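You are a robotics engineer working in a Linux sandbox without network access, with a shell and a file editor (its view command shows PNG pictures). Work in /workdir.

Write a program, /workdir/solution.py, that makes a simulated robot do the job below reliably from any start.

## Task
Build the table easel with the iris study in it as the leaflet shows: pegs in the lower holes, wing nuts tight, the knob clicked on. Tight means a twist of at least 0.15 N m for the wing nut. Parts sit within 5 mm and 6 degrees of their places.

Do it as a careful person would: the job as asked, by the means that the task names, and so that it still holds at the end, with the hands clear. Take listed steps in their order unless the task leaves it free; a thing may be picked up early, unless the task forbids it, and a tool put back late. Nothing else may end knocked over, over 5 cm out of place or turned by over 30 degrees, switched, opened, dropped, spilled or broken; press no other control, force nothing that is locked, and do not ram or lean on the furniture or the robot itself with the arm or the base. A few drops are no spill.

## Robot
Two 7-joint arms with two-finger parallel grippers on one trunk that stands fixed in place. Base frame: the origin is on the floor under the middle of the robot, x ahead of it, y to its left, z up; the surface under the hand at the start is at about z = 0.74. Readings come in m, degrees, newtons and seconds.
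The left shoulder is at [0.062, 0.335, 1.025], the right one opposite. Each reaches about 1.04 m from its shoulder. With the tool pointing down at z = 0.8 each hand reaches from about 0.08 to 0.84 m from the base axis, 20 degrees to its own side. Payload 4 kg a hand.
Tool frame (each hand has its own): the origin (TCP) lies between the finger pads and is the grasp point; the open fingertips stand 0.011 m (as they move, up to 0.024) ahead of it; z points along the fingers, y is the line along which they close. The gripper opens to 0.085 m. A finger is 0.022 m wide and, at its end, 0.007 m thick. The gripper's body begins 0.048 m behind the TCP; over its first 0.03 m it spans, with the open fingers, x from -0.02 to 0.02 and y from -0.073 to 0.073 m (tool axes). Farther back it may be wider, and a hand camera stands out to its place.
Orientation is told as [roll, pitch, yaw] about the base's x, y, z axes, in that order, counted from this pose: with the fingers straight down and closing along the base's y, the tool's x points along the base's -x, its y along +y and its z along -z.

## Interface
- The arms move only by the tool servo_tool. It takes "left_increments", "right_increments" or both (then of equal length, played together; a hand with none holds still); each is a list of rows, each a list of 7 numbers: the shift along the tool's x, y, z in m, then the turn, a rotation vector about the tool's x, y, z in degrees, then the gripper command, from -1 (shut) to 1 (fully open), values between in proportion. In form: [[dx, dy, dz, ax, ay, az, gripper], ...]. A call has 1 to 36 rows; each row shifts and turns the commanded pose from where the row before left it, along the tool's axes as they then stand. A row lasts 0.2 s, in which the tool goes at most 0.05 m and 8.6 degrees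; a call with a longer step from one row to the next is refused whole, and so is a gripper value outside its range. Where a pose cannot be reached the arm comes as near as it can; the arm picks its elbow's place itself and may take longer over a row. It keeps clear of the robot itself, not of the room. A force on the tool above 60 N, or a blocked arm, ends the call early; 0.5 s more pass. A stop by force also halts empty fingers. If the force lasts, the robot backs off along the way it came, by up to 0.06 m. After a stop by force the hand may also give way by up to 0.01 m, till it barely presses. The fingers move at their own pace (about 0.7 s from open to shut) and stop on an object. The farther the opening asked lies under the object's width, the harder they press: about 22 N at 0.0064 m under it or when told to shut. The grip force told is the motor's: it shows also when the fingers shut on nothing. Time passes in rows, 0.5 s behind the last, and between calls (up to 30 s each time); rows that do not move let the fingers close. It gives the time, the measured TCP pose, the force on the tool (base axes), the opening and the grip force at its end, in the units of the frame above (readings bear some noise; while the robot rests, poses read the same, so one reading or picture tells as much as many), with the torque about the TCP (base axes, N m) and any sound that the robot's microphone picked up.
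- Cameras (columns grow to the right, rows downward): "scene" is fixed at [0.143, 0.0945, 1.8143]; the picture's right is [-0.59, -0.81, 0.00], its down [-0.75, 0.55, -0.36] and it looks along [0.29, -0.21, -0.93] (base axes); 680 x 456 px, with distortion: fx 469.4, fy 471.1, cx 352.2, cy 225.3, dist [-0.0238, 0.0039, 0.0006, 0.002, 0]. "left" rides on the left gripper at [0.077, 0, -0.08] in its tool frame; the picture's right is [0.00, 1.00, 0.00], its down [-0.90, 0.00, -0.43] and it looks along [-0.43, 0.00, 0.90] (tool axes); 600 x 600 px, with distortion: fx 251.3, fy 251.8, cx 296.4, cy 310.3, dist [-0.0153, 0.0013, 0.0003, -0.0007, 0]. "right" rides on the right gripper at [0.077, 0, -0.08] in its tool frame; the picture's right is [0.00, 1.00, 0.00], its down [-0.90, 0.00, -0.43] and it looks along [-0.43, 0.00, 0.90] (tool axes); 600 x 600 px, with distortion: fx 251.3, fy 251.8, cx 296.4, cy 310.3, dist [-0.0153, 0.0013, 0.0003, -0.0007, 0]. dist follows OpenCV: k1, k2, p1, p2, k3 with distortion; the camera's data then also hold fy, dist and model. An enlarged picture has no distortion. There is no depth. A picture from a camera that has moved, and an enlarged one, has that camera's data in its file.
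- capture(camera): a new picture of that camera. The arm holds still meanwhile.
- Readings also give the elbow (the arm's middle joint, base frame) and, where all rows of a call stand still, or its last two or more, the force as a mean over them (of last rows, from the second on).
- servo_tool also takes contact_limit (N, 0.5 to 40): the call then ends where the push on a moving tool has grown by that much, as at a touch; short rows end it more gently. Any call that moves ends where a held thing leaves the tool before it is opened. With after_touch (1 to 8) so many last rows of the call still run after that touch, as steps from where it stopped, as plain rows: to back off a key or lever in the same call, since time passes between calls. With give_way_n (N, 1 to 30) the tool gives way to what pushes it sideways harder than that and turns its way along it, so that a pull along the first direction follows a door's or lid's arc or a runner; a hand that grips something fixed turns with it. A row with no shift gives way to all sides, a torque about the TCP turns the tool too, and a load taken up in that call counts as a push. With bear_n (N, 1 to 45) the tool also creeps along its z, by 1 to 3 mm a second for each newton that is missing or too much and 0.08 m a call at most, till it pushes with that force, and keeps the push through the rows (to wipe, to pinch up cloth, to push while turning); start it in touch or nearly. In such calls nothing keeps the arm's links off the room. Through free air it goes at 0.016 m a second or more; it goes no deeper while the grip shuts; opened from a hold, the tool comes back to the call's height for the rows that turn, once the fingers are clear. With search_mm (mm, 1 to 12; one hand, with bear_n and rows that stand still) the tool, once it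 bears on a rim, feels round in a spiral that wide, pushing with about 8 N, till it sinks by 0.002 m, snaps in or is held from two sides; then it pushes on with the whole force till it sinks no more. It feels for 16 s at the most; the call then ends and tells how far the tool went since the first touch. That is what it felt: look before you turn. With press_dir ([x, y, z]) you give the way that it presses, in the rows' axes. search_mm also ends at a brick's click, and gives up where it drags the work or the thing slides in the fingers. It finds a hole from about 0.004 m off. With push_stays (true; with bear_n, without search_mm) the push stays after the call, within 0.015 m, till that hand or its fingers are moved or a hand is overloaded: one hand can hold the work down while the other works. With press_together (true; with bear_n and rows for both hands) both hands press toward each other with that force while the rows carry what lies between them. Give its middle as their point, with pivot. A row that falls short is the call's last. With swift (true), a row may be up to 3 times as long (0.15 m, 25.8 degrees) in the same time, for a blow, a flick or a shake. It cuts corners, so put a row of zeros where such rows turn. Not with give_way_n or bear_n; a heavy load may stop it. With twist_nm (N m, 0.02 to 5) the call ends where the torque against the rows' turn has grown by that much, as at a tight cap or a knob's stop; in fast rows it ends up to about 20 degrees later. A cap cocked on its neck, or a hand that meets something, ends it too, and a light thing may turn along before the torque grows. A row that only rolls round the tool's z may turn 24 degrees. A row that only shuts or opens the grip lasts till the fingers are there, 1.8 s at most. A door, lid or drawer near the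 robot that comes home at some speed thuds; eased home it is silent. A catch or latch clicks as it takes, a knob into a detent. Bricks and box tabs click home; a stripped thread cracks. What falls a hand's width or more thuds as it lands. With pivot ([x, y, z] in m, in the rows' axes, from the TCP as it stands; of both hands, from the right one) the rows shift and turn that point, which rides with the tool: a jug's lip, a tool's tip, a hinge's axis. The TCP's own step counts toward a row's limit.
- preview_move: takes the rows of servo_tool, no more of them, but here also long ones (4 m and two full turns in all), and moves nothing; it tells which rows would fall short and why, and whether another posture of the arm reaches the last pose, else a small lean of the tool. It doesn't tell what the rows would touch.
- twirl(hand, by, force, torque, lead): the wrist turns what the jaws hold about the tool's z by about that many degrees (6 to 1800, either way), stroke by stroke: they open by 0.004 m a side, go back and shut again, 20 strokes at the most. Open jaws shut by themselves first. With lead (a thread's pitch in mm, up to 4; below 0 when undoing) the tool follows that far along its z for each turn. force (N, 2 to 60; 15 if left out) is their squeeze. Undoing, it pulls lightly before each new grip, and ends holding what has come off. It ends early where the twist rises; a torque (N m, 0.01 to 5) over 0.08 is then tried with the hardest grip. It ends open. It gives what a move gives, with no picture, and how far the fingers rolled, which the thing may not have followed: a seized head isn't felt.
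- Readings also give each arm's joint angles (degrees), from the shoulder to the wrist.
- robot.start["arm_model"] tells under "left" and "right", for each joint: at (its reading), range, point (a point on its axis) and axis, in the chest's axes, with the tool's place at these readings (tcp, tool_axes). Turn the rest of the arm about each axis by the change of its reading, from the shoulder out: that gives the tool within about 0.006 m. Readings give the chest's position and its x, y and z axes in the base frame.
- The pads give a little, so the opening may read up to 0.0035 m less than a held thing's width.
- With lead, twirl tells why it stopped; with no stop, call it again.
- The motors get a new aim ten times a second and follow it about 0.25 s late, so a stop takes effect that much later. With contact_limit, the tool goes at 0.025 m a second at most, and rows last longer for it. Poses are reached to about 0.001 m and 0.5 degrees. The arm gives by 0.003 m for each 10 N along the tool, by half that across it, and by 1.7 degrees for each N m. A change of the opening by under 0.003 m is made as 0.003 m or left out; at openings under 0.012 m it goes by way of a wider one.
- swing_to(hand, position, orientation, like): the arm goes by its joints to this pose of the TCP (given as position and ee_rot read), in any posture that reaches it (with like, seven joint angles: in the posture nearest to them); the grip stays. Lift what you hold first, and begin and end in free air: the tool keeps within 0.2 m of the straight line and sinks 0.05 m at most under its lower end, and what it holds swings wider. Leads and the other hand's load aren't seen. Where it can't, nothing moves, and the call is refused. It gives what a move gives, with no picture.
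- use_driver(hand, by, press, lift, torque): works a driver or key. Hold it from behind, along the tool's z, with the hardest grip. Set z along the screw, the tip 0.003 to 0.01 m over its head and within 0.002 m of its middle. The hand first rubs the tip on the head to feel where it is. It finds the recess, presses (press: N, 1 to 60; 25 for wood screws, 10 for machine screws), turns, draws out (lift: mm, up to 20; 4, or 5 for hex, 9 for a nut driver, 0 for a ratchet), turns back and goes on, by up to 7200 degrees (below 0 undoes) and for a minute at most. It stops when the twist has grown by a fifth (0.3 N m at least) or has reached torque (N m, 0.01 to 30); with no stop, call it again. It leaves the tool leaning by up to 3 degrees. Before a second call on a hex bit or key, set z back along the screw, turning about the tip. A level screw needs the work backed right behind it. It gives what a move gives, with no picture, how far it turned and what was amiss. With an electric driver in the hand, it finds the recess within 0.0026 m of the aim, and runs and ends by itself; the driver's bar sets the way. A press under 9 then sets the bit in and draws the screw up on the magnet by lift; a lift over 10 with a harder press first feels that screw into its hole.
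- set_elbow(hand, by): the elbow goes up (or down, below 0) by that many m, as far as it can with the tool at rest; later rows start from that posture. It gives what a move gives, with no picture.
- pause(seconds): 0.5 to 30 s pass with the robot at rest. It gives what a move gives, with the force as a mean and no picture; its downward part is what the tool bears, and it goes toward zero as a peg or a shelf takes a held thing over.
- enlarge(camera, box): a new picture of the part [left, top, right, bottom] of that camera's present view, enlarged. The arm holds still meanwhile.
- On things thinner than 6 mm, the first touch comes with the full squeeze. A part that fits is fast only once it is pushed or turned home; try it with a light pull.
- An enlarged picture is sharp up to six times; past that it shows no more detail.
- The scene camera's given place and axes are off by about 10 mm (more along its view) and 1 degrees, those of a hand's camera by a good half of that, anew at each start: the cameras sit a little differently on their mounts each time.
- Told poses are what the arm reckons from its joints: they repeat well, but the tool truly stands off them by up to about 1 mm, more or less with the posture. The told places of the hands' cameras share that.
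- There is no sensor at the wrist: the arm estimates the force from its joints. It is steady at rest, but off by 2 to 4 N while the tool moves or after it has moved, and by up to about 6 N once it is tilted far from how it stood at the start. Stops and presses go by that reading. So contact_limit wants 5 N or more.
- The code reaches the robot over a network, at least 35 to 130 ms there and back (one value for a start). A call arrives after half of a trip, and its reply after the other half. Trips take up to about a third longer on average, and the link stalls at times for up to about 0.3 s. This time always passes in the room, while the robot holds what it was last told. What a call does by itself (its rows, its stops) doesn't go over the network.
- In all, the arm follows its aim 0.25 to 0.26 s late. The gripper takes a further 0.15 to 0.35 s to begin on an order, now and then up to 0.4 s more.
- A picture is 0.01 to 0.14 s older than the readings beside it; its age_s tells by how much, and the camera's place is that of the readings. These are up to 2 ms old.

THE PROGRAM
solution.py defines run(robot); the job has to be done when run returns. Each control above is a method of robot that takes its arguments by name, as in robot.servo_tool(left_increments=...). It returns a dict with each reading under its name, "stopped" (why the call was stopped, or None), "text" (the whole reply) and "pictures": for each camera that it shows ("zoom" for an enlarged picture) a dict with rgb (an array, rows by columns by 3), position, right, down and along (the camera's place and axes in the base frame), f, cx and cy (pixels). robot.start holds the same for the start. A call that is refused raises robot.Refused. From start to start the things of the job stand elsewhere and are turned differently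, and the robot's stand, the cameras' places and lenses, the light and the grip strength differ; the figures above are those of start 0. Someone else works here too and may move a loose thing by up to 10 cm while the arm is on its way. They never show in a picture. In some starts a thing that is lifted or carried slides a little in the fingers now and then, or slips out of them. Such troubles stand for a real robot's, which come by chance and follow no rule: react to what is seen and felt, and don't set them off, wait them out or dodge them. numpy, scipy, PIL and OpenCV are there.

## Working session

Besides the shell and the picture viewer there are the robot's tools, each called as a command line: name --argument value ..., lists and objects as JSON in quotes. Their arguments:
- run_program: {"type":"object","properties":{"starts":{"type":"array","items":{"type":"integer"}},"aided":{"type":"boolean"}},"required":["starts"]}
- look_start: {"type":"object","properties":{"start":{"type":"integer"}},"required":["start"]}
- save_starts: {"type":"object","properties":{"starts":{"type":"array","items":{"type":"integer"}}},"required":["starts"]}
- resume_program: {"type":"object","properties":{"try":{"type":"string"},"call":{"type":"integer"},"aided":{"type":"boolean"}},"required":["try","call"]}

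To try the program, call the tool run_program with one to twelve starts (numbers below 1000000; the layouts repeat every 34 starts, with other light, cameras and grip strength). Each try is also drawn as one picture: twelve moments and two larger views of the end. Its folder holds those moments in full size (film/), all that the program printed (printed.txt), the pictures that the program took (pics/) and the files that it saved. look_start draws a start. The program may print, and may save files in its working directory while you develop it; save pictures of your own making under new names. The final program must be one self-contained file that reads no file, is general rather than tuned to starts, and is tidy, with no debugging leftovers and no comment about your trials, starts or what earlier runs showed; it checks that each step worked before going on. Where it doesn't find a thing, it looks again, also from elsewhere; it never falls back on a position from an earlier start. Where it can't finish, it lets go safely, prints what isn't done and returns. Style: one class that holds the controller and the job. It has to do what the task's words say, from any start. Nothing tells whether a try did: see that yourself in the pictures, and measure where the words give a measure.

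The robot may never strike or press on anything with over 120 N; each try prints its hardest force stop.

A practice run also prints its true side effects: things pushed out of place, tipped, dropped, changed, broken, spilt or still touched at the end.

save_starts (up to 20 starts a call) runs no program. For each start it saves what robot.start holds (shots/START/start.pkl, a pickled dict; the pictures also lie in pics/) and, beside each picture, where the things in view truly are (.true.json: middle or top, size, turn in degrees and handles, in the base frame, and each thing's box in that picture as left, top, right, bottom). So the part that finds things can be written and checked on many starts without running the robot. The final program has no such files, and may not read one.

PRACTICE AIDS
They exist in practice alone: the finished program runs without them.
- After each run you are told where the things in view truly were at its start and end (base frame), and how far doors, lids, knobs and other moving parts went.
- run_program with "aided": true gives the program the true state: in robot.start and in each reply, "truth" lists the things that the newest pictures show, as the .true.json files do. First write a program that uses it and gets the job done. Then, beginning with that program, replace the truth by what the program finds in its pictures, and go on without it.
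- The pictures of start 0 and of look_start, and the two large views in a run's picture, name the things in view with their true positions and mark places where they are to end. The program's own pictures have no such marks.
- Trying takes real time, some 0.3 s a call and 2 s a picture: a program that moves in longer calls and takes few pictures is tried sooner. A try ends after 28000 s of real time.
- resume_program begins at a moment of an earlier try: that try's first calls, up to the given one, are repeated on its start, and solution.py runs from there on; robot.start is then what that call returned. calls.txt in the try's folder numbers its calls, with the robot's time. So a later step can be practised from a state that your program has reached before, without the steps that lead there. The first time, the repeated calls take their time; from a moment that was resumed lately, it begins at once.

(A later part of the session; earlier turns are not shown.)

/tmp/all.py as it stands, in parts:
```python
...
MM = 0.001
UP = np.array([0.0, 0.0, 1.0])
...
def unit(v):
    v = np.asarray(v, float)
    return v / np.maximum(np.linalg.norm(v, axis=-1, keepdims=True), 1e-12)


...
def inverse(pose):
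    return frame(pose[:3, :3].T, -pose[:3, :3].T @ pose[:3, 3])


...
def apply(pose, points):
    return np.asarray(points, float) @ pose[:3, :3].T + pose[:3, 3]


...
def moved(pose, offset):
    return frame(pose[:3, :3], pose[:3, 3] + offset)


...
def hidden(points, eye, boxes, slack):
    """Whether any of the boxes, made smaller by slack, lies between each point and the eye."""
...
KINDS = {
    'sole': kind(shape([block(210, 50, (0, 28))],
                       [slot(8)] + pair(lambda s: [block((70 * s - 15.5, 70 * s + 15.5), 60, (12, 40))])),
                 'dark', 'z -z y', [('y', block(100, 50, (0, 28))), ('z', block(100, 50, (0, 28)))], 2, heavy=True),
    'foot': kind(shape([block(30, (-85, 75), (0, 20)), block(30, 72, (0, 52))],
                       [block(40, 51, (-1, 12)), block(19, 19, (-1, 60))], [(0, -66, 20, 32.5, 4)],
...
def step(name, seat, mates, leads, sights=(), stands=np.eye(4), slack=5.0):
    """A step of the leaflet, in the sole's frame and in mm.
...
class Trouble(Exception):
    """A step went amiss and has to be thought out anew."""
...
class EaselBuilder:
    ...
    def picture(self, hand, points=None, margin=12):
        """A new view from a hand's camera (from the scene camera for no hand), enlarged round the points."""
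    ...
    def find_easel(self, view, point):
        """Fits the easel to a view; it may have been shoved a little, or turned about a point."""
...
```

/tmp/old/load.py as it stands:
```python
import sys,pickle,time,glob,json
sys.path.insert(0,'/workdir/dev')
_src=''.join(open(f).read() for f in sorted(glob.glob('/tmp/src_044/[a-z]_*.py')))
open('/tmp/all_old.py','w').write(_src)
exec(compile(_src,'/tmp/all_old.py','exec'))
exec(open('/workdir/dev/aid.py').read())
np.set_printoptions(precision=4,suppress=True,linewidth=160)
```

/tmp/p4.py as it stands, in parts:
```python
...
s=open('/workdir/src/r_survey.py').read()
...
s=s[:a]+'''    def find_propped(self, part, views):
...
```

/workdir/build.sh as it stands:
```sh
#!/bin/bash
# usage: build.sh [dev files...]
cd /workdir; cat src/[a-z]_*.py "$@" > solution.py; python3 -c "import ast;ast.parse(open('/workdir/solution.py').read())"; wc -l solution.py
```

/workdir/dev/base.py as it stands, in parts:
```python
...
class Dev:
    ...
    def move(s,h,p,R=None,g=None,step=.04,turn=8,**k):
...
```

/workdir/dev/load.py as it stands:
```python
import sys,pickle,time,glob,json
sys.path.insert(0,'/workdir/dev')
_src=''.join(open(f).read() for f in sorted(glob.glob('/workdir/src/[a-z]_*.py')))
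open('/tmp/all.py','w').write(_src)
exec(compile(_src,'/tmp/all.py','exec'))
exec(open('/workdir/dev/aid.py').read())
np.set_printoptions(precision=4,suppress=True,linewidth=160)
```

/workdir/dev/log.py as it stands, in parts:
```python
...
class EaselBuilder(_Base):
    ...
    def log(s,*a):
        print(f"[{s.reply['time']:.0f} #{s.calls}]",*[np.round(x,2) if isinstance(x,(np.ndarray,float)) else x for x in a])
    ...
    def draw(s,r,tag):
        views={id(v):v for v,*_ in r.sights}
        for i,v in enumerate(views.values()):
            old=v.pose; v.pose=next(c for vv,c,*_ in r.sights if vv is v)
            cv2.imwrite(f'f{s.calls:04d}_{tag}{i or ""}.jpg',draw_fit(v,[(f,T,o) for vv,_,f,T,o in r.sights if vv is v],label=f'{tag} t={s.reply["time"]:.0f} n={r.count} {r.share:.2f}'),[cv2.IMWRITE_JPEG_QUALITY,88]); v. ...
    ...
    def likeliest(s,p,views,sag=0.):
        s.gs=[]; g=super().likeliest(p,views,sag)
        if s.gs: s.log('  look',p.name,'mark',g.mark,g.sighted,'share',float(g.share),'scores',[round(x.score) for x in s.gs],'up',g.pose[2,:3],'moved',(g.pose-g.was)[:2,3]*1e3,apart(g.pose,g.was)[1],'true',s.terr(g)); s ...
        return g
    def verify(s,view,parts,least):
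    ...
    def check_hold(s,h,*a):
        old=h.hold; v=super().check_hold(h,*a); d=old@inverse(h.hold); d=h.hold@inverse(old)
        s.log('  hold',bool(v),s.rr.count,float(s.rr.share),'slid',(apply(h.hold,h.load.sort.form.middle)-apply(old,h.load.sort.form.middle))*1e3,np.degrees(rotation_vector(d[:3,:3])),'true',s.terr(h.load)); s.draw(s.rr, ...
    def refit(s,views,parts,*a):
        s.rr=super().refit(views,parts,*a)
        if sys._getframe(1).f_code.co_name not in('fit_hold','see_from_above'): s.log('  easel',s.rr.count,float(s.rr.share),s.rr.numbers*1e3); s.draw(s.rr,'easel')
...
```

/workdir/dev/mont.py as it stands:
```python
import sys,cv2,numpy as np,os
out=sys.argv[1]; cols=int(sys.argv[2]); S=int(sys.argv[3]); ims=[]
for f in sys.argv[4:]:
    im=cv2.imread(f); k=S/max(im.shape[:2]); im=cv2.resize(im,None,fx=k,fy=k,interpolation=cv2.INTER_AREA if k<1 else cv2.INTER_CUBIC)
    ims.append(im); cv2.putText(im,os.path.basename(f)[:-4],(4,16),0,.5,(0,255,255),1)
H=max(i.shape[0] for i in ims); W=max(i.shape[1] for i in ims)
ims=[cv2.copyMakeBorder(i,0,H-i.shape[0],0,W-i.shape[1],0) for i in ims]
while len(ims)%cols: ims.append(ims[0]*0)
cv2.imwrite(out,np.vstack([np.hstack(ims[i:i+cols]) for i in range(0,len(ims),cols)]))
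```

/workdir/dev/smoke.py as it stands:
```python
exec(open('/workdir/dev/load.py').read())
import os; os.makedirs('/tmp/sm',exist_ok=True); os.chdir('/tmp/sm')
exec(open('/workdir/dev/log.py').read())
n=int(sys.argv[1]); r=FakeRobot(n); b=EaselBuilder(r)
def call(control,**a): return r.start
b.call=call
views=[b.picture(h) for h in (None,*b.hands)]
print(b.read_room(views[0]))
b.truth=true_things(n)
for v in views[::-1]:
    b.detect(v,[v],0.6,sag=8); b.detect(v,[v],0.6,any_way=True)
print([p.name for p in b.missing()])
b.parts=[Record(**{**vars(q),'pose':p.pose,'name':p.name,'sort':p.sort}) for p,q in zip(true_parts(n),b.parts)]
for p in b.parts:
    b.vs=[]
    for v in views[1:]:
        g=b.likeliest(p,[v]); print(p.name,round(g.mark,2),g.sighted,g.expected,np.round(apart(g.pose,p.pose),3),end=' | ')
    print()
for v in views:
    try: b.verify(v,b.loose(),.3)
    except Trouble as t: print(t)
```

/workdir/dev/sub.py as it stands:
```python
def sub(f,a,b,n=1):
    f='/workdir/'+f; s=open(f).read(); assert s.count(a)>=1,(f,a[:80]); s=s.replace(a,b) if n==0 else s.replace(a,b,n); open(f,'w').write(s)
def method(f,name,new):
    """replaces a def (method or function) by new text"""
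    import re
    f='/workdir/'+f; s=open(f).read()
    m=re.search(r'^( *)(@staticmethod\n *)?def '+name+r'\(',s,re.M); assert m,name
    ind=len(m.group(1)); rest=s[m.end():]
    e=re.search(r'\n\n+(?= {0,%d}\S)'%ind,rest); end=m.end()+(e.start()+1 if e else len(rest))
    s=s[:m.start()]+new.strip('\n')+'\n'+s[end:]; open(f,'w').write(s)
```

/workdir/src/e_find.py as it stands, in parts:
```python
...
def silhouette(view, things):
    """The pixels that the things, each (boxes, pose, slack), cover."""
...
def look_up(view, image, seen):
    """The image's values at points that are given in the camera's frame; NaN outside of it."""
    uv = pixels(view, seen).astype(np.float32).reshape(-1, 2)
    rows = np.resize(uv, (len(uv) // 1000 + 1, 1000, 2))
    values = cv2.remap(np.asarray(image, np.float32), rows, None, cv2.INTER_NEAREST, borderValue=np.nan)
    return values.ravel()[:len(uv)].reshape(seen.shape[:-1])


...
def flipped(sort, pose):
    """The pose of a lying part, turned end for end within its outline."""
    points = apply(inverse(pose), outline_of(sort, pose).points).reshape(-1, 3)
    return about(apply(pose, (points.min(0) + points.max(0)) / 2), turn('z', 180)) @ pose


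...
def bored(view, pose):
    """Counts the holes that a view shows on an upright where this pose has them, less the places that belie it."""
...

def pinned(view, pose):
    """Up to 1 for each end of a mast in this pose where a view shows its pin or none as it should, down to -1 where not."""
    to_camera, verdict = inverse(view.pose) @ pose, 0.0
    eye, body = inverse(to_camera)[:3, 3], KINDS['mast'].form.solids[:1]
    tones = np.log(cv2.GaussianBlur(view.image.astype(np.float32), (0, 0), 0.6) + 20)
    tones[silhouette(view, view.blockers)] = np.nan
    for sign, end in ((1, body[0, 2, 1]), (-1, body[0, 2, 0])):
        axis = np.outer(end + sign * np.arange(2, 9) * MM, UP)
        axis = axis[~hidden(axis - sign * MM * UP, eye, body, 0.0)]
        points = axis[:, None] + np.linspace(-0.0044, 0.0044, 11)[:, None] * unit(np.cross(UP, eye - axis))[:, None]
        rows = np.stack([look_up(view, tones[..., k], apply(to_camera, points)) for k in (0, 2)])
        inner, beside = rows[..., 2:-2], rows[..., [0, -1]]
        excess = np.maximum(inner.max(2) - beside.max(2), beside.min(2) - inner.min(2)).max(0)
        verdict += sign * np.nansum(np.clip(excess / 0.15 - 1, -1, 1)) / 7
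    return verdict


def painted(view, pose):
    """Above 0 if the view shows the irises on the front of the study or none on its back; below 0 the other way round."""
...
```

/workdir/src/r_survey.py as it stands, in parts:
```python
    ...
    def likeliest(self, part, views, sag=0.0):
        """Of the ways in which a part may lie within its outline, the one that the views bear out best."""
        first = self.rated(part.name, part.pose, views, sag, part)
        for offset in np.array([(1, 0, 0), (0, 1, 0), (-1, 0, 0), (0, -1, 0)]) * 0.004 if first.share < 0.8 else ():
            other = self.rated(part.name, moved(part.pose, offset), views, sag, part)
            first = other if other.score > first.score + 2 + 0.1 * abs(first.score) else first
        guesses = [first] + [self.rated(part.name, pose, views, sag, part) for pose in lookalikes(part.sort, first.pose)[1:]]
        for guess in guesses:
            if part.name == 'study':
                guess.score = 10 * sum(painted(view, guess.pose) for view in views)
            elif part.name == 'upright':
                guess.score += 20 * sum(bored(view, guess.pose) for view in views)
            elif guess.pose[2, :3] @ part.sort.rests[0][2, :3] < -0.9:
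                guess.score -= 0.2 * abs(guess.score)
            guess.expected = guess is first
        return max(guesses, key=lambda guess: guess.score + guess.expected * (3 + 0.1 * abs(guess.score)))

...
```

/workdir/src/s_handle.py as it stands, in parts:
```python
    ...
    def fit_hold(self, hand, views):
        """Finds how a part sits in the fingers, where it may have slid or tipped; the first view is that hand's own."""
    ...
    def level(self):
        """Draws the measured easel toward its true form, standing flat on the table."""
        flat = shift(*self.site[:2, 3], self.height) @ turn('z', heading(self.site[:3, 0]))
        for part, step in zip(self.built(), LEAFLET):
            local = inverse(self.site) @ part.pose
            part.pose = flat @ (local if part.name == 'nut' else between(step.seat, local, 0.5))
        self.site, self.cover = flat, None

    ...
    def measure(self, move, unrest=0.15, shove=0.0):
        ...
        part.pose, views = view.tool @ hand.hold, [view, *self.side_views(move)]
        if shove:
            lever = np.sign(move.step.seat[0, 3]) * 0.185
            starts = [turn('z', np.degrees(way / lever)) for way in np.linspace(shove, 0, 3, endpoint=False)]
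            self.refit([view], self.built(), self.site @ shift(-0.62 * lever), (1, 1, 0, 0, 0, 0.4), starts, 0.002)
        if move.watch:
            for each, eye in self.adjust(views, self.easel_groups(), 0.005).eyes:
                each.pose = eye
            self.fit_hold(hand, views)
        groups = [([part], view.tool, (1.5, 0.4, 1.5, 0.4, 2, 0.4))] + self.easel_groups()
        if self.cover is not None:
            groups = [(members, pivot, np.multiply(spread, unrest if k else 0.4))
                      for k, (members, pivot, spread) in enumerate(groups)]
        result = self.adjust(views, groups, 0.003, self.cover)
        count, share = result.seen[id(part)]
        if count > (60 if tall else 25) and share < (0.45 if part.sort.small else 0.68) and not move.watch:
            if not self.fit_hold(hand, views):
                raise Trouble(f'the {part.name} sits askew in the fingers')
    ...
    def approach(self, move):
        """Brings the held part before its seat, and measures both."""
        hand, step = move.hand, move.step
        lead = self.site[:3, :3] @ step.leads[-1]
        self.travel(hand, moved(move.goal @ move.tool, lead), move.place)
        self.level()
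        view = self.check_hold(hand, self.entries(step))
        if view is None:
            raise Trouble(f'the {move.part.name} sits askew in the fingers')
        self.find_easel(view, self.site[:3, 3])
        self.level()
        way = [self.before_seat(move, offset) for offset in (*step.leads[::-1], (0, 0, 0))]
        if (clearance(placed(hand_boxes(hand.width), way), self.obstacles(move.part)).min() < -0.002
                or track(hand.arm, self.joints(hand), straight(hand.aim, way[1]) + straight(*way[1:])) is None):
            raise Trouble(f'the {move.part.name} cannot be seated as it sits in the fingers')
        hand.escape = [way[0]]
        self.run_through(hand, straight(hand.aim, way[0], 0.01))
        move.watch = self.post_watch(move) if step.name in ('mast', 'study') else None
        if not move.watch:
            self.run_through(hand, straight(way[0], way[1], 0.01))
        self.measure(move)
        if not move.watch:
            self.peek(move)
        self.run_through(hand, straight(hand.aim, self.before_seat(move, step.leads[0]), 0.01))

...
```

```bash
cd /workdir; sed -n '452,530p;688,764p' runs/050_start82/printed.txt | grep -v "verify\|swing" | cut -c1-200 | awk 'NR<42 || (NR>68 && NR<112)'; ls runs/050_start82 | grep mast | tr '\n' ' ' | cut -c1-1500
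```

```text
[1182 #706]     call servo_tool ['push', 'push'] F [-1.1  0.8  1.9] stopped in row 2 (left hand): the force on the tool changed by as much [] []
[1182 #706]   push sink left 7.03 F [-1.1  0.8  1.9]
[1182 #708]   meas sink off [ 0.19 -1.64 34.49] [-0.74 -0.09  0.09] part [220.     0.37] mates [177.    0.9] F [-1.1  0.8  1.9]
[1187 #709]     OFF ['advance', 'seat', 'sink', 'run_through'] 11.91 0.52 F [-2.3  2.8 17.2] [ -3.8  44.9 -31.4  90.8 -61.4  30.2 111. ] time: 1187.1
[1187 #709]   sink [ 0.  0. 28.] end [ 2.14  0.15 43.06]
[1188 #710]     call servo_tool ['push', 'push'] F [-1.   0.3  1. ] stopped in row 3 (left hand): the force on the tool changed by as much [] []
[1189 #711]     call servo_tool ['push', 'push'] F [-2.  -0.3  0.7] stopped in row 3 (left hand): the force on the tool changed by as much [] []
[1189 #711]   push sink left 35.8 F [-2.  -0.3  0.7]
[1189 #713]   REHOLD True 207 0.5 [ 7.81 -0.01 -5.4 ] [ 0.21 -0.99  0.19]
[1189 #713]   meas sink off [-0.28 -0.46 44.03] [-0.19  0.51  0.05] part [192.     0.52] mates [177.     0.89] F [-2.  -0.3  0.7]
[1194 #716]   REHOLD True 205 0.5 [ 9.28 -0.23 -5.2 ] [0.07 0.84 0.11]
[1194 #716]   meas sink off [ 0.14  0.44 59.67] [-0.01  0.37 -0.14] part [203.     0.48] mates [189.     0.89] F [ 0.5  0.8 -0.7]
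[1198 #717]     OFF ['advance', 'seat', 'sink', 'run_through'] 27.03 1.39 F [-3.3  4.  36.5] [ -5.5  46.8 -34.   91.3 -62.2  28.8 113.8] time: 1198.4
[1198 #717]   sink [ 0.  0. 28.] end [ 5.02  2.52 58.4 ]
[1200 #718]     call servo_tool ['push', 'push'] F [-2.4  1.7  3.6] stopped in row 2 (left hand): the force on the tool changed by as much [] []
[1201 #719]     call servo_tool ['push', 'push'] F [-1.   0.6  1.8] stopped in row 3 (left hand): the force on the tool changed by as much [] []
[1201 #719]   push sink left 51.21 F [-1.   0.6  1.8]
[1201 #721]   REHOLD True 184 0.53 [-8.   -0.04  3.2 ] [ 0.06 -1.7  -0.06]
[1201 #721]   meas sink off [ 0.42  0.26 41.46] [-0.12  0.14  0.11] part [185.     0.52] mates [163.     0.91] F [-1.   0.6  1.8]
[1205 #724]   meas sink off [ 0.22  0.97 47.36] [0.13 0.21 0.22] part [190.     0.54] mates [177.    0.9] F [-1.4  0.2 -0.4]
[1210 #725]     OFF ['advance', 'seat', 'sink', 'run_through'] 19.57 0.68 F [-4.   3.3 28.2] [ -6.1  47.3 -34.8  91.  -61.6  28.8 113.5] time: 1209.6
[1210 #725]   sink [-0.  0. 28.] end [ 1.04  3.03 50.62]
[1211 #726]     call servo_tool ['push', 'push'] F [-2.  -0.1  2.2] stopped in row 3 (left hand): the force on the tool changed by as much [] []
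[1212 #727]     call servo_tool ['push', 'push'] F [-0.7  0.   1.1] stopped in row 3 (left hand): the force on the tool changed by as much [] []
[1212 #727]   push sink left 43.83 F [-0.7  0.   1.1]
[1212 #729]   meas sink off [ 0.44  0.08 42.59] [-0.3   0.04 -0.08] part [182.     0.54] mates [169.    0.9] F [-0.7  0.   1.1]
[1216 #732]   meas sink off [-0.03 -0.98 48.23] [-0.6   0.21  0.03] part [205.     0.51] mates [179.     0.89] F [-1.8  1.  -1.9]
[1220 #733]     OFF ['advance', 'seat', 'sink', 'run_through'] 19.97 0.55 F [-4.4  4.5 29.2] [ -6.3  47.5 -35.3  90.9 -60.6  28.7 113. ] time: 1220.3
[1220 #733]   sink [ 0.  0. 28.] end [ 0.82  1.3  51.07]
[1221 #734]     call servo_tool ['push', 'push'] F [-1.8  0.6  2.6] stopped in row 2 (left hand): the force on the tool changed by as much [] []
[1222 #735]     call servo_tool ['push', 'push'] F [-0.9  0.4  0.5] stopped in row 3 (left hand): the force on the tool changed by as much [] []
[1222 #735]   push sink left 44.27 F [-0.9  0.4  0.5]
[1222 #737]   meas sink off [-0.21 -1.2  42.85] [-0.58  0.19  0.13] part [183.     0.53] mates [159.    0.9] F [-0.9  0.4  0.5]
[1226 #740]   meas sink off [-0.41 -1.32 47.15] [-0.52  0.1   0.05] part [197.    0.5] mates [164.     0.88] F [ 0.  -0.4 -1.8]
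[1231 #741]     OFF ['advance', 'seat', 'sink', 'run_through'] 20.2 0.44 F [-3.3  6.6 28. ] [ -6.4  47.8 -35.3  90.3 -59.4  29.4 111.8] time: 1231.2
[1231 #741]   sink [ 0.5 -0.2 28. ] end [ 1.12  0.85 51.29]
[1232 #742]     call servo_tool ['push', 'push'] F [-0.9  0.8  2.7] stopped in row 3 (left hand): the force on the tool changed by as much [] []
[1233 #743]     call servo_tool ['push', 'push'] F [-0.3  0.3  2.3] stopped in row 3 (left hand): the force on the tool changed by as much [] []
[1233 #743]   push sink left 44.48 F [-0.3  0.3  2.3]
[1233 #745]   meas sink off [-0.24 -2.04 47.48] [-0.94 -0.07 -0.15] part [200.    0.5] mates [150.    0.9] F [-0.3  0.3  2.3]
[1238 #748]   meas sink off [ 0.16 -1.78 58.5 ] [-0.95 -0.21 -0.17] part [217.     0.46] mates [163.    0.9] F [-0.1  0.7 -1. ]
[1277 #775]   push sink left 49.75 F [0.4 0.3 1.9]
[1277 #777]   meas sink off [ 0.59 -1.29 50.66] [-0.51 -0.12  0.03] part [191.     0.49] mates [170.     0.89] F [0.4 0.3 1.9]
[1280 #780]   meas sink off [ 0.7  -1.18 56.67] [-0.45 -0.17  0.09] part [203.     0.48] mates [179.     0.89] F [ 0.3 -0.8 -1.6]
[1285 #781]     OFF ['advance', 'seat', 'sink', 'run_through'] 29.38 0.78 F [-4.   7.5 40.9] [ -6.4  47.6 -36.7  89.5 -53.6  28.3 106.7] time: 1285.3
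[1285 #781]   sink [-0.7  -0.5  28.01] end [ 1.2   1.5  60.54]
[1286 #782]     call servo_tool ['push', 'push'] F [0.6 0.9 2.8] stopped in row 3 (left hand): the force on the tool changed by as much [] []
[1288 #783]     call servo_tool ['push', 'push'] F [1.4 0.8 2. ] stopped in row 3 (left hand): the force on the tool changed by as much [] []
[1288 #783]   push sink left 53.88 F [1.4 0.8 2. ]
[1288 #785]   meas sink off [ 0.65 -1.01 52.05] [-0.42 -0.16  0.02] part [204.     0.49] mates [171.     0.87] F [1.4 0.8 2. ]
[1292 #788]   meas sink off [ 0.13 -1.06 57.49] [-0.42 -0.13  0.04] part [209.     0.44] mates [170.     0.89] F [ 1.3 -1.6 -0.7]
With 12 parts in place: the mast does not go through the sole.
[1803 #987]   hold True 145 0.68 slid [ 4.17 -0.01  4.5 ] [-0.17  4.42  0.03] true 
[1803 #987]   easel 135 0.85 [ -3.14  -0.78   0.18 -43.15]
[1811 #989]     OFF ['post_watch', 'post_watch', 'travel', 'run_through'] 3.27 0.26 F [ 0.7  0.3 -2.4] [ 39.7  30.1 -40.8 128.2 100.5  82.8  92.2] time: 1811.3
[1813 #990]   WATCH (0.456,-0.038,1.025) tilt 70 dir -0 camup -0.5
[1813 #992]   meas approach off [ -0.17   0.15 219.72] [-0.18  0.06  0.03] part [316.     0.68] mates [199.     0.87] F [-0.3  1.2  2. ]
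[1816 #995]   meas sink off [  1.2    1.37 199.86] [ 0.1  -0.22  0.13] part [296.     0.74] mates [210.     0.88] F [-1.5  0.9  0.1]
[1818 #996]   sink [ -0.25   0.15 202.22] end [ -0.42   0.6  205.26]
[1820 #999]   meas sink off [ -0.32  -0.03 186.82] [-0.35  0.03  0.29] part [263.     0.87] mates [178.     0.92] F [-1.  -0.1  1.2]
[1826 #1002]   meas sink off [ 0.54 -0.9  91.06] [-0.58  0.09  0.14] part [270.     0.79] mates [177.     0.89] F [ 0.1  1.  -0.1]
[1830 #1003]   sink [-0.15 -0.46 92.45] end [ 0.66  0.06 95.06]
[1831 #1006]   meas sink off [ 0.68 -1.58 77.96] [-0.84 -0.07  0.03] part [242.     0.84] mates [163.     0.87] F [-0.2  1.   1.3]
[1835 #1009]   meas sink off [ 0.8  -1.55 28.29] [-0.76 -0.12 -0.26] part [262.     0.69] mates [168.    0.9] F [-1.   0.9  0.4]
[1840 #1010]   sink [ 0.  0. 28.] end [ 1.4   0.53 31.48]
[1842 #1011]     call servo_tool ['push', 'push'] F [0.4 1.1 1. ] stopped in row 5 (left hand): the force on the tool changed by as much [] []
[1843 #1012]     call servo_tool ['push', 'push'] F [0.5 1.8 1.1] stopped in row 3 (left hand): the force on the tool changed by as much [] []
[1843 #1012]   push sink left 11.74 F [0.5 1.8 1.1]
[1843 #1014]   meas sink off [ 0.01 -1.66  9.74] [-0.74  0.28  0.28] part [242.     0.68] mates [213.     0.92] F [0.5 1.8 1.1]
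[1848 #1017]   meas sink off [-0.17 -1.54 14.62] [-0.54  0.16  0.14] part [247.     0.71] mates [181.     0.93] F [ 0.3  0.1 -0.4]
[1852 #1018]   sink [-0.1 -0.2 28. ] end [-0.94  0.31 30.91]
[1854 #1019]     call servo_tool ['push', 'push'] F [0.7 0.3 2.1] stopped in row 5 (left hand): the force on the tool changed by as much [] []
[1855 #1020]     call servo_tool ['push', 'push'] F [0.  1.1 1.8] stopped in row 3 (left hand): the force on the tool changed by as much [] []
[1855 #1020]   push sink left 11.39 F [0.  1.1 1.8]
[1855 #1022]   meas sink off [ 0.06 -1.32 10.07] [-0.58  0.11  0.26] part [239.     0.68] mates [209.     0.93] F [0.  1.1 1.8]
[1859 #1025]   meas sink off [ 0.16 -2.03 15.32] [-0.68 -0.25  0.25] part [251.    0.7] mates [169.     0.93] F [ 0.3  1.8 -0.1]
[1864 #1026]   sink [ 0.  -0.2 28. ] end [ 0.83 -1.8  31.11]
[1865 #1027]     call servo_tool ['push', 'push'] F [-0.6  1.1  1.9] stopped in row 5 (left hand): the force on the tool changed by as much [] []
[1866 #1028]     call servo_tool ['push', 'push'] F [-0.6  1.9  2.6] stopped in row 3 (left hand): the force on the tool changed by as much [] []
[1866 #1028]   push sink left 10.91 F [-0.6  1.9  2.6]
[1866 #1030]   meas sink off [ 0.34 -1.86 10.15] [-0.84  0.02 -0.24] part [238.     0.68] mates [211.     0.93] F [-0.6  1.9  2.6]
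[1870 #1033]   meas sink off [-0.14 -1.86 14.78] [-0.66  0.13 -0.46] part [252.     0.72] mates [179.     0.92] F [ 0.5  1.4 -0.7]
[1875 #1034]   sink [-0.2 -0.2 28. ] end [ 0.03 -0.68 31.26]
[1877 #1035]     call servo_tool ['push', 'push'] F [-0.3  2.2  1.7] stopped in row 5 (left hand): the force on the tool changed by as much [] []
f0316_look_mast.jpg f0324_hold_mast.jpg f0329_look_mast.jpg f0659_look_mast.jpg f0671_hold_mast.jpg f0676_meas_mast.jpg f0676_meas_mast1.jpg f0679_meas_mast.jpg f0679_meas_mast1.jpg f0683_meas_mast.jpg f0683_meas_mast1.jpg f0686_meas_mast.jpg f0686_meas_mast1.jpg f0690_meas_mast.jpg f0690_meas_mast1.jpg f0693_meas_mast.jpg f0693_meas_mast1.jpg f0697_meas_mast.jpg f0697_meas_mast1.jpg f0700_meas_mast.jpg f0700_meas_mast1.jpg f0704_meas_mast.jpg f0704_meas_mast1.jpg f0708_meas_mast.jpg f0708_meas_mast1.jpg f0713_meas_mast.jpg f0713_meas_mast1.jpg f0716_meas_mast.jpg f0716_meas_mast1.jpg f0721_meas_mast.jpg f0721_meas_mast1.jpg f0724_meas_mast.jpg f0724_meas_mast1.jpg f0729_meas_mast.jpg f0729_meas_mast1.jpg f0732_meas_mast.jpg f0732_meas_mast1.jpg f0737_meas_mast.jpg f0737_meas_mast1.jpg f0740_meas_mast.jpg f0740_meas_mast1.jpg f0745_meas_mast.jpg f0745_meas_mast1.jpg f0748_meas_mast.jpg f0748_meas_mast1.jpg f0753_meas_mast.jpg f0753_meas_mast1.jpg f0756_meas_mast.jpg f0756_meas_mast1.jpg f0761_meas_mast.jpg f0761_meas_mast1.jpg f0764_meas_mast.jpg f0764_meas_mast1.jpg f0769_meas_mast.jpg f0769_meas_mast1.jpg f0772_meas_mast.jpg f0772_meas_mast1.jpg f0777_meas_mast.jpg f0777_meas_mast1.jpg f0780_meas_mast.jpg f0780_meas_mast1.jpg f0785_meas_mast.jpg f0785_meas_mast1.jpg f0788_meas_mast.jpg f0788_meas_mast1.jpg f0796_hold_mast.jpg f0801_look_mast.jpg f0951_look_mast.jpg f0963_look_mast.jpg f0971_hold_mast.jpg f0976_look_mast.jpg f0979_look_mast.jpg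 f0987_hold_mast.jpg f0992_meas
```

```bash
cd /workdir; sed -n '425,452p' runs/050_start82/printed.txt | grep -v "verify\|swing" | cut -c1-200; cd runs/050_start82; python3 ../../dev/mont.py /tmp/m.jpg 4 400 f0659_look_mast.jpg f0676_meas_mast.jpg f0693_meas_mast.jpg f0708_meas_mast.jpg f0671_hold_mast.jpg f0676_meas_mast1.jpg f0693_meas_mast1.jpg f0708_meas_mast1.jpg
```

```text
[1083 #653]   easel 795 0.82 [-0.57 -1.33  1.16 -5.04]
[1090 #657]   easel 800 0.81 [-0.31  0.26  0.17 -0.78]
[1090 #657]   pushed; easel moved [-0.93 -0.63  1.33] 0.33
[1090 #657] PLAN 12 mast left seat 2.79 w 10 (0.531,0.179,0.769) tilt 30 dir -40 camup -0.5 | (0.621,-0.052,0.971) tilt 60 dir -74 camup 0.9 cpu 0.63
[1096 #659]   look mast mark 0.83 True share 0.92 scores [82, 82] up [1. 0. 0.] moved [-0.89  0.58] 0.03 true 
[1125 #671]   hold True 153 0.77 slid [ 4.67 -0.02  2.88] [0.07 3.21 0.08] true 
[1125 #671]   easel 116 0.77 [-1.32 -0.65  0.07  2.05]
[1134 #674]   WATCH (0.435,-0.039,1.028) tilt 70 dir -0 camup -0.5
[1134 #676]   meas approach off [  0.44  -1.2  215.15] [-0.18 -0.04  0.38] part [315.     0.56] mates [201.     0.85] F [ 0.1  0.  -0.3]
[1138 #679]   meas sink off [  0.54  -1.05 205.16] [-0.18  0.    0.44] part [293.     0.63] mates [204.     0.86] F [0.4 0.1 0.5]
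[1143 #680]   sink [ -0.07   1.11 202.13] end [ -0.21   0.92 205.71]
[1145 #683]   meas sink off [  0.4   -0.13 194.44] [-0.21  0.18  0.09] part [284.     0.59] mates [192.     0.91] F [0.2 0.6 0.8]
[1147 #686]   meas sink off [  0.1    0.06 200.48] [-0.17  0.36 -0.06] part [262.     0.68] mates [203.     0.83] F [ 0.4  0.6 -0.4]
[1152 #687]   sink [ -0.8    1.09 202.25] end [ -1.37   1.01 205.63]
[1153 #690]   meas sink off [ -1.14   0.18 206.89] [-0.36  0.31 -0.12] part [273.     0.69] mates [209.     0.86] F [ 0.6 -0.2  1.2]
[1157 #693]   meas sink off [ -1.43   0.51 211.28] [-0.38  0.49 -0.24] part [270.     0.73] mates [207.     0.86] F [-0.3 -0.1  0.4]
[1160 #694]   sink [ -0.55   1.24 202.35] end [ -1.05   1.71 205.4 ]
[1162 #697]   REHOLD True 258 0.74 [0.2  0.32 0.1 ] [-0.06  0.81 -0.19]
[1162 #697]   meas sink off [  1.64   0.52 186.6 ] [-0.24 -0.46 -0.17] part [259.     0.76] mates [201.    0.9] F [-0.4  0.4  0.6]
[1168 #700]   meas sink off [ 0.67 -1.19 92.39] [-0.76 -0.08  0.11] part [243.     0.61] mates [159.     0.89] F [ 0.2  0.9 -0.4]
[1173 #701]   sink [-0.23 -0.2  92.48] end [-0.39 -0.   95.47]
[1174 #704]   meas sink off [ 0.48 -1.36 79.95] [-1.01 -0.15  0.03] part [229.     0.55] mates [168.     0.88] F [-0.5  0.5  0.3]
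[1181 #705]     call servo_tool ['push', 'push'] F [-1.   0.5  0.9] stopped in row 11 (left hand): the force on the tool changed by as muc [] []
[1182 #706]     call servo_tool ['push', 'push'] F [-1.1  0.8  1.9] stopped in row 2 (left hand): the force on the tool changed by as much [] []
```

View /tmp/m.jpg

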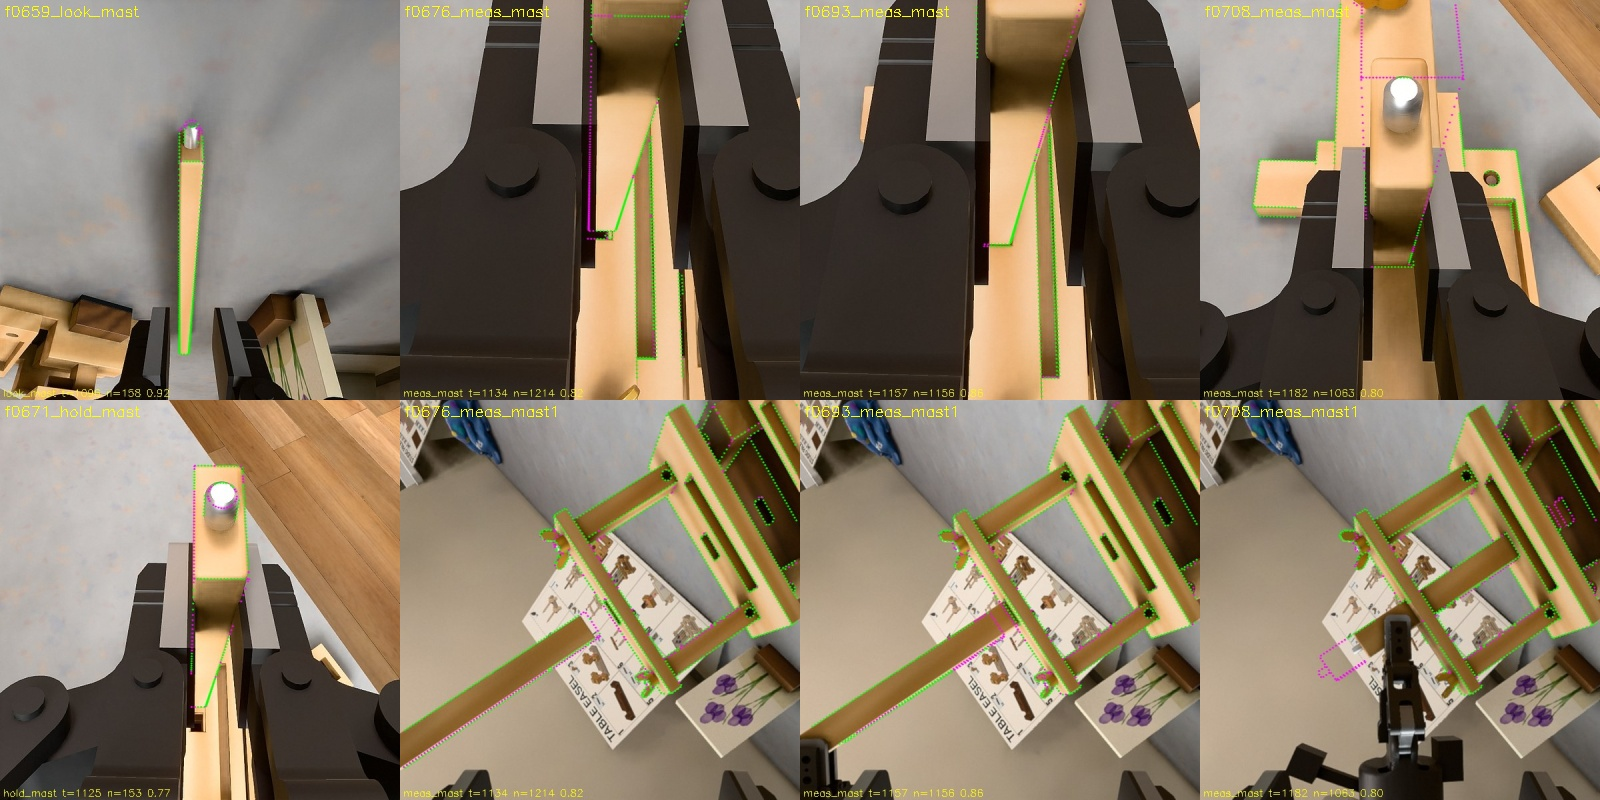

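```bash
cd /workdir; export OMP_NUM_THREADS=1; python3 - <<'E'
exec(open('/workdir/dev/sub.py').read())
method('src/e_find.py','pinned','''
def pinned(view, pose):
    """Up to 1 for each end of a mast in this pose where a view shows its pin or none as it should, down to -1 where not."""
    to_camera, verdict = inverse(view.pose) @ pose, 0.0
    eye, body = inverse(to_camera)[:3, 3], KINDS['mast'].form.solids[:1]
    tones = np.log(cv2.GaussianBlur(view.image.astype(np.float32), (0, 0), 0.6) + 20)
    tones[silhouette(view, view.blockers)] = np.nan
    across = np.add.outer((-1.5, 0, 1.5), np.linspace(-4.4, 4.4, 11)) * MM
    for sign, end in ((1, body[0, 2, 1]), (-1, body[0, 2, 0])):
        axis = np.outer(end + sign * np.arange(2, 9) * MM, UP)
        axis = axis[~hidden(axis - sign * MM * UP, eye, body, 0.0)]
        points = axis + across[..., None, None] * unit(np.cross(UP, eye - axis))
        rows = np.stack([look_up(view, tones[..., k], apply(to_camera, points)) for k in (0, 2)])
        inner, beside = rows[:, :, 2:-2], rows[:, :, [0, -1]]
        excess = np.maximum(inner.max(2) - beside.max(2), beside.min(2) - inner.min(2)).max(0)
        verdict += sign * np.nansum(np.clip(excess / 0.18 - 1, -1, 1), 1).max() / 7
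    return verdict
''')
sub('src/r_survey.py','''            elif part.name == 'upright':
                guess.score += 20 * sum(bored(view, guess.pose) for view in views)
''','''            elif part.name in ('upright', 'mast'):
                guess.score += 20 * sum((pinned if part.name == 'mast' else bored)(view, guess.pose) for view in views)
''')
sub('src/s_handle.py','''            self.fit_hold(hand, views)
        groups''','''            self.fit_hold(hand, [*views, self.picture(hand, points, 20)])
        groups''')
sub('src/s_handle.py','''        self.find_easel(view, self.site[:3, 3])
        self.level()
        way = [self.before''','''        if step.name == 'mast' and pinned(view, move.part.pose) < -0.5:
            origin = hand.origin
            flip = inverse(origin.pose) @ flipped(move.part.sort, origin.pose)
            hand.hold, origin.pose, origin.grasp = hand.hold @ flip, origin.pose @ flip, flip @ origin.grasp
            raise Trouble('the mast is upside down')
        self.find_easel(view, self.site[:3, 3])
        self.level()
        way = [self.before''')
E
cat > dev/masttest.py <<'E'
exec(open('/workdir/dev/load.py').read())
rng=np.random.default_rng(0)
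for f in sorted(glob.glob('/tmp/mast/*.pkl')):
    d,p,q,oth=pickle.load(open(f,'rb')); v=Record(**d)
    r=[pinned(v,moved(p,np.r_[rng.normal(0,.0012,2),0])) for _ in range(8)]
    print(f.split('start')[1][:-4],'%.2f [%.2f %.2f]'%(pinned(v,p),min(r),max(r)),end=' | ')
E
python3 dev/masttest.py
```

```text
10_621 0.92 [0.48 1.00] | 12_597 0.86 [0.86 0.86] | 12_672 -0.86 [-0.86 -0.20] | 12_682 0.83 [0.11 1.00] | 15_625 0.81 [0.36 1.00] | 5_321 0.00 [0.00 0.02] | 5_335 0.00 [0.00 0.10] | 5_787 -0.51 [-0.64 -0.46] | 7_46 0.29 [0.18 0.29] | 7_544 1.00 [0.75 1.00] | 7_58 0.22 [0.17 0.27] | 9_800 0.86 [0.62 1.00] | 9_877 0.84 [0.66 1.00] | 9_886 0.95 [0.18 1.00] | 9_963 0.87 [0.39 1.00] | 9_972 0.83 [0.38 1.00] | 20_599 1.00 [0.27 1.00] | 21_656 0.75 [0.74 1.00] | 23_581 0.86 [0.47 0.86] | 24_713 0.23 [0.19 0.28] | 25_573 0.81 [0.53 1.00] | 26_625 0.76 [0.22 1.00] | 28_577 0.86 [0.59 0.86] | 29_544 0.80 [0.38 1.00] | 66_618 0.00 [0.00 0.00] | 66_630 0.00 [0.00 0.00] | 66_632 0.80 [0.29 1.00] | 69_603 0.78 [0.28 1.00] | 71_655 0.87 [0.69 1.00] | 71_823 -0.90 [-0.92 -0.87] | 71_863 -0.87 [-0.89 -0.85] | 71_890 -0.47 [-0.53 -0.51] | 71_892 -0.04 [-0.60 0.55] | 75_305 0.57 [0.36 0.57] | 75_317 0.57 [0.33 0.57] | 75_552 1.00 [1.00 1.00] | 77_689 -0.24 [-0.29 -0.06] | 80_587 0.13 [-0.09 0.34] | 80_598 0.28 [0.07 0.72] | 80_747 0.79 [0.16 0.97] | 80_931 -0.18 [-0.20 0.04] | 81_539 0.86 [0.62 0.86] | 81_551 0.79 [0.39 0.86] | 81_554 1.00 [0.65 1.00] | 82_316 0.00 [0.00 0.00] | 82_329 0.00 [0.00 0.00] | 82_659 0.81 [0.30 1.00] | 84_857 0.44 [0.08 0.39] | 86_522 -0.27 [-0.29 -0.11] | 87_580 0.86 [0.58 1.00] | 
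```

```bash
cd /workdir; export OMP_NUM_THREADS=1; python3 - <<'E'
exec(open('/workdir/dev/sub.py').read())
sub('dev/log.py',"""s.draw(s.rr,'hold_'+h.load.name); return v""","""s.draw(s.rr,'hold_'+h.load.name)
        if v and h.load.name=='mast': s.log('  PIN hand',float(pinned(v,h.load.pose)))
        return v""")
sub('dev/log.py',"""        s.gs=[]; g=super().likeliest(p,views,sag)
""","""        s.gs=[]; g=super().likeliest(p,views,sag)
        if p.name=='mast': s.log('  PIN table',np.array([pinned(v,g.pose) for v in views]),g.expected)
""")
E
./build.sh dev/aid.py dev/log.py; (timeout 500 python3 dev/smoke.py 3 2>&1 | tail -4) & (timeout 550 python3 dev/oracle.py 8,11 2>&1 | uniq | tail -20); wait; sed -n '/def check_hold/,/def refit/p' dev/log.py; grep -n "def measure" -A3 dev/log.py | head -5; cat dev/oracle.py | head -40
```

```text
3411 solution.py
[0 #0]   LOSE peg verify
[0 #0]   LOSE rail verify
[0 #0]   LOSE study verify
the sole is not where it was
With 12 parts in place: 'types.SimpleNamespace' object has no attribute 'pose'.
Not done: mast, study, clamp, knob.
== 8 site [0.56 0.07] -150 t=1295 calls=605 swings=34 short=0 cpu=46 foot>:l0.9 upright>:l3.4 clamp>:r1.3 sole>:l4.1 sole:l0.6 foot:l0.9 foot:r3.6* upright:l1.7 upright>:r3.9 upright:l3.2 peg:l4.2 peg:r4.6 trough:l0.6* rail>:r3.4 ledge>:r8.4 ledge:r4.1* rail:r1.2* nut>:r4.9 nut:l1.0* P6 P8 nut>:r6.7 nut>:r3.1 nut:r1.2* P6 P8 mast:l2.0 mast>:l3.1 mast:l2.8 mast:l5.7 mast:l6.0 mast:l8.5 mast:l9.2 mast:l11.7 mast:l12.0 mast:l14.5 mast:l15.2 mast:l17.5 mast:l18.0 mast:l20.6 mast:l20.7
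With 12 parts in place: 'types.SimpleNamespace' object has no attribute 'pose'.
Not done: mast, study, clamp, knob.
== 11 site [0.56 0.  ] -120 t=1227 calls=566 swings=28 short=0 cpu=57 foot>:l1.3 nut>:r5.3 knob>:r3.5 nut~:l18.2 sole:l0.7 foot:r1.5 foot:l2.4 upright>:r2.7 upright:l2.7 upright>:l2.7 upright:r1.5 peg:l3.6 peg:l3.8 trough:l0.6* ledge>:r5.3 ledge:l4.7* rail:r1.5* nut:l1.7* P6 P8 nut>:r8.9 nut>:r1.9 nut:r0.7* P6 P8 mast:l4.0 mast:l6.8 mast:l9.8 mast:l12.2 mast:l15.2 mast:l17.6 mast:l20.6 mast:l23.0 mast:l25.5 mast:l27.9 mast:l30.5 mast:l32.9 mast:l35.5 mast:l37.9
    def check_hold(s,h,*a):
        old=h.hold; v=super().check_hold(h,*a); d=old@inverse(h.hold); d=h.hold@inverse(old)
        s.log('  hold',bool(v),s.rr.count,float(s.rr.share),'slid',(apply(h.hold,h.load.sort.form.middle)-apply(old,h.load.sort.form.middle))*1e3,np.degrees(rotation_vector(d[:3,:3])),'true',s.terr(h.load)); s.draw(s.rr,'hold_'+h.load.name)
        if v and h.load.name=='mast': s.log('  PIN hand',float(pinned(v,h.load.pose)))
        return v
    def refit(s,views,parts,*a):
98:    def measure(s,m,*a):
99-        r=super().measure(m,*a); off=inverse(s.target(m.step)@m.step.seat@m.turn)@m.part.pose; R=(m.step.seat@m.turn)[:3,:3]
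100-        s.log('  meas',sys._getframe(1).f_code.co_name,'off',R@off[:3,3]*1e3,R@np.degrees(rotation_vector(off[:3,:3])),'part',np.array(r.seen[id(m.part)]),'mates',*[np.array(r.seen[id(s.parts[n])]) for n,_ in m.step.mates],'F',s.reading(m.hand,'force')); s.draw(r,'meas_'+m.part.name); return r
101-    def peek(s,m):
exec(open('/workdir/dev/load.py').read())
import traceback
class Kin(FakeRobot):
    def __init__(s,n):
        super().__init__(n); s.r={k:v for k,v in s.start.items() if k!='pictures'}; s.r['text']=''; s.r['stopped']=None
        s.arm={h:make_arm(s.start['arm_model'][h],np.array(s.start['chest position'])) for h in('left','right')}
        s.T={h:pose_from_reading(s.r[h+'_position'],s.r[h+'_ee_rot']) for h in s.arm}; s.width=0; s.rolled=0; s.t=0; s.swings=0; s.short=0; s.calls=0
    def out(s,h):
        s.r[h+'_position']=s.T[h][:3,3].tolist(); s.r[h+'_ee_rot']=angles_of(s.T[h]); s.r['time']=s.t; s.calls+=1; return dict(s.r)
    def servo_tool(s,**a):
        h='left' if 'left_increments' in a else 'right'; rows=a[h+'_increments']; P=[]; assert 0<len(rows)<=36
        for r in rows:
            assert np.linalg.norm(r[:3])<=.05 and np.linalg.norm(r[3:6])<=(24 if not any(r[:5]) else 8.6) and abs(r[6])<=1,r
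            s.T[h]=s.T[h]@nudge([*r[:3],*np.radians(r[3:6])]); P.append(s.T[h]); s.t+=max(.2,np.linalg.norm(r[:3])/.025*('contact_limit' in a))
        s.t+=.7
        if not any(any(r[:5]) for r in rows): p=[np.array(s.r[h+'_joint angles'])+np.eye(7)[6]*s.arm[h].signs[6]*sum(r[5] for r in rows)]
        else: p=track(s.arm[h],np.array(s.r[h+'_joint angles']),P)
        if p is None:
            s.short+=1; print('      !! short',h,tdesc(P[-1]),np.round(s.r[h+'_joint angles']),[f.name for f in traceback.extract_stack()[-7:-3]])
            Q=postures(s.arm[h],P[-1][None])[0]; c=np.abs(np.nan_to_num(Q,nan=999)-s.r[h+'_joint angles']).max(1); q=Q[c.argmin()] if c.min()<500 else np.array(s.r[h+'_joint angles'])
        else: q=p[-1]
        s.r[h+'_joint angles']=q.tolist(); o=(rows[-1][6]+1)/2*.085
        s.r[h+'_opening']=max(o,s.width if h==s.wh else 0) if o or h==s.wh else s.r[h+'_opening']
        if abs(o-.017)<1e-6 and rows[0][5]>0: s.rolled+=sum(r[5] for r in rows)
        s.r[h+'_gripper_force']=max(0,(s.rolled-2000)/10)
        s.r['text']='heard: snap' if o==0 and not s.width else ''
        return s.out(h)
    wh=None
    def swing_to(s,hand,position,orientation,like):
        s.T[hand]=pose_from_reading(position,orientation); s.r[hand+'_joint angles']=like; s.t+=5; s.swings+=1; return s.out(hand)
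class Oracle(EaselBuilder):
    verbose=True
    def survey(s):
        T=true_parts(s.n)
        s.fixtures['unseen'] = placed(block((250, 1500), 3000, (0, 940))[None], np.eye(4))[0]
        for h in s.hands: h.rest=s.resting_place(h)
        s.scene.blockers=[(CHEST[None],np.eye(4),0.)]+[b for h in s.hands for b in as_blockers(s.arm_boxes(h),-.008)]
        ok=s.read_room(s.scene)
        for h in s.hands: s.park(h)
        del s.fixtures['unseen']
```

```bash
cd /workdir; export OMP_NUM_THREADS=1; sed -i 's/^import traceback$/import traceback\npinned=lambda *a: 0/' dev/oracle.py; (timeout 550 python3 dev/oracle.py 8 2>&1 | uniq | tail -5 | cut -c1-100) & (timeout 550 python3 dev/oracle.py 20 2>&1 | uniq | tail -5| cut -c1-100); wait; rm -rf /tmp/src054; cp -r src /tmp/src054; mkdir -p old/src054; cp src/* old/src054/; tail -3 solution.py
```

```text
The easel is built.
== 20 site [0.59 0.05] -90 t=1013 calls=485 swings=33 short=0 cpu=44 peg>:r4.6 nut>:r7.8 sole:r0.3 f
The easel is built.
== 8 site [0.56 0.07] -150 t=1088 calls=518 swings=29 short=0 cpu=46 foot>:l0.9 upright>:l3.4 clamp>
        traceback.print_exc(file=sys.stdout); s.bugs+=1
        if s.bugs>=2 and not s.quit: s.quit=True; raise Quit()
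        raise
```

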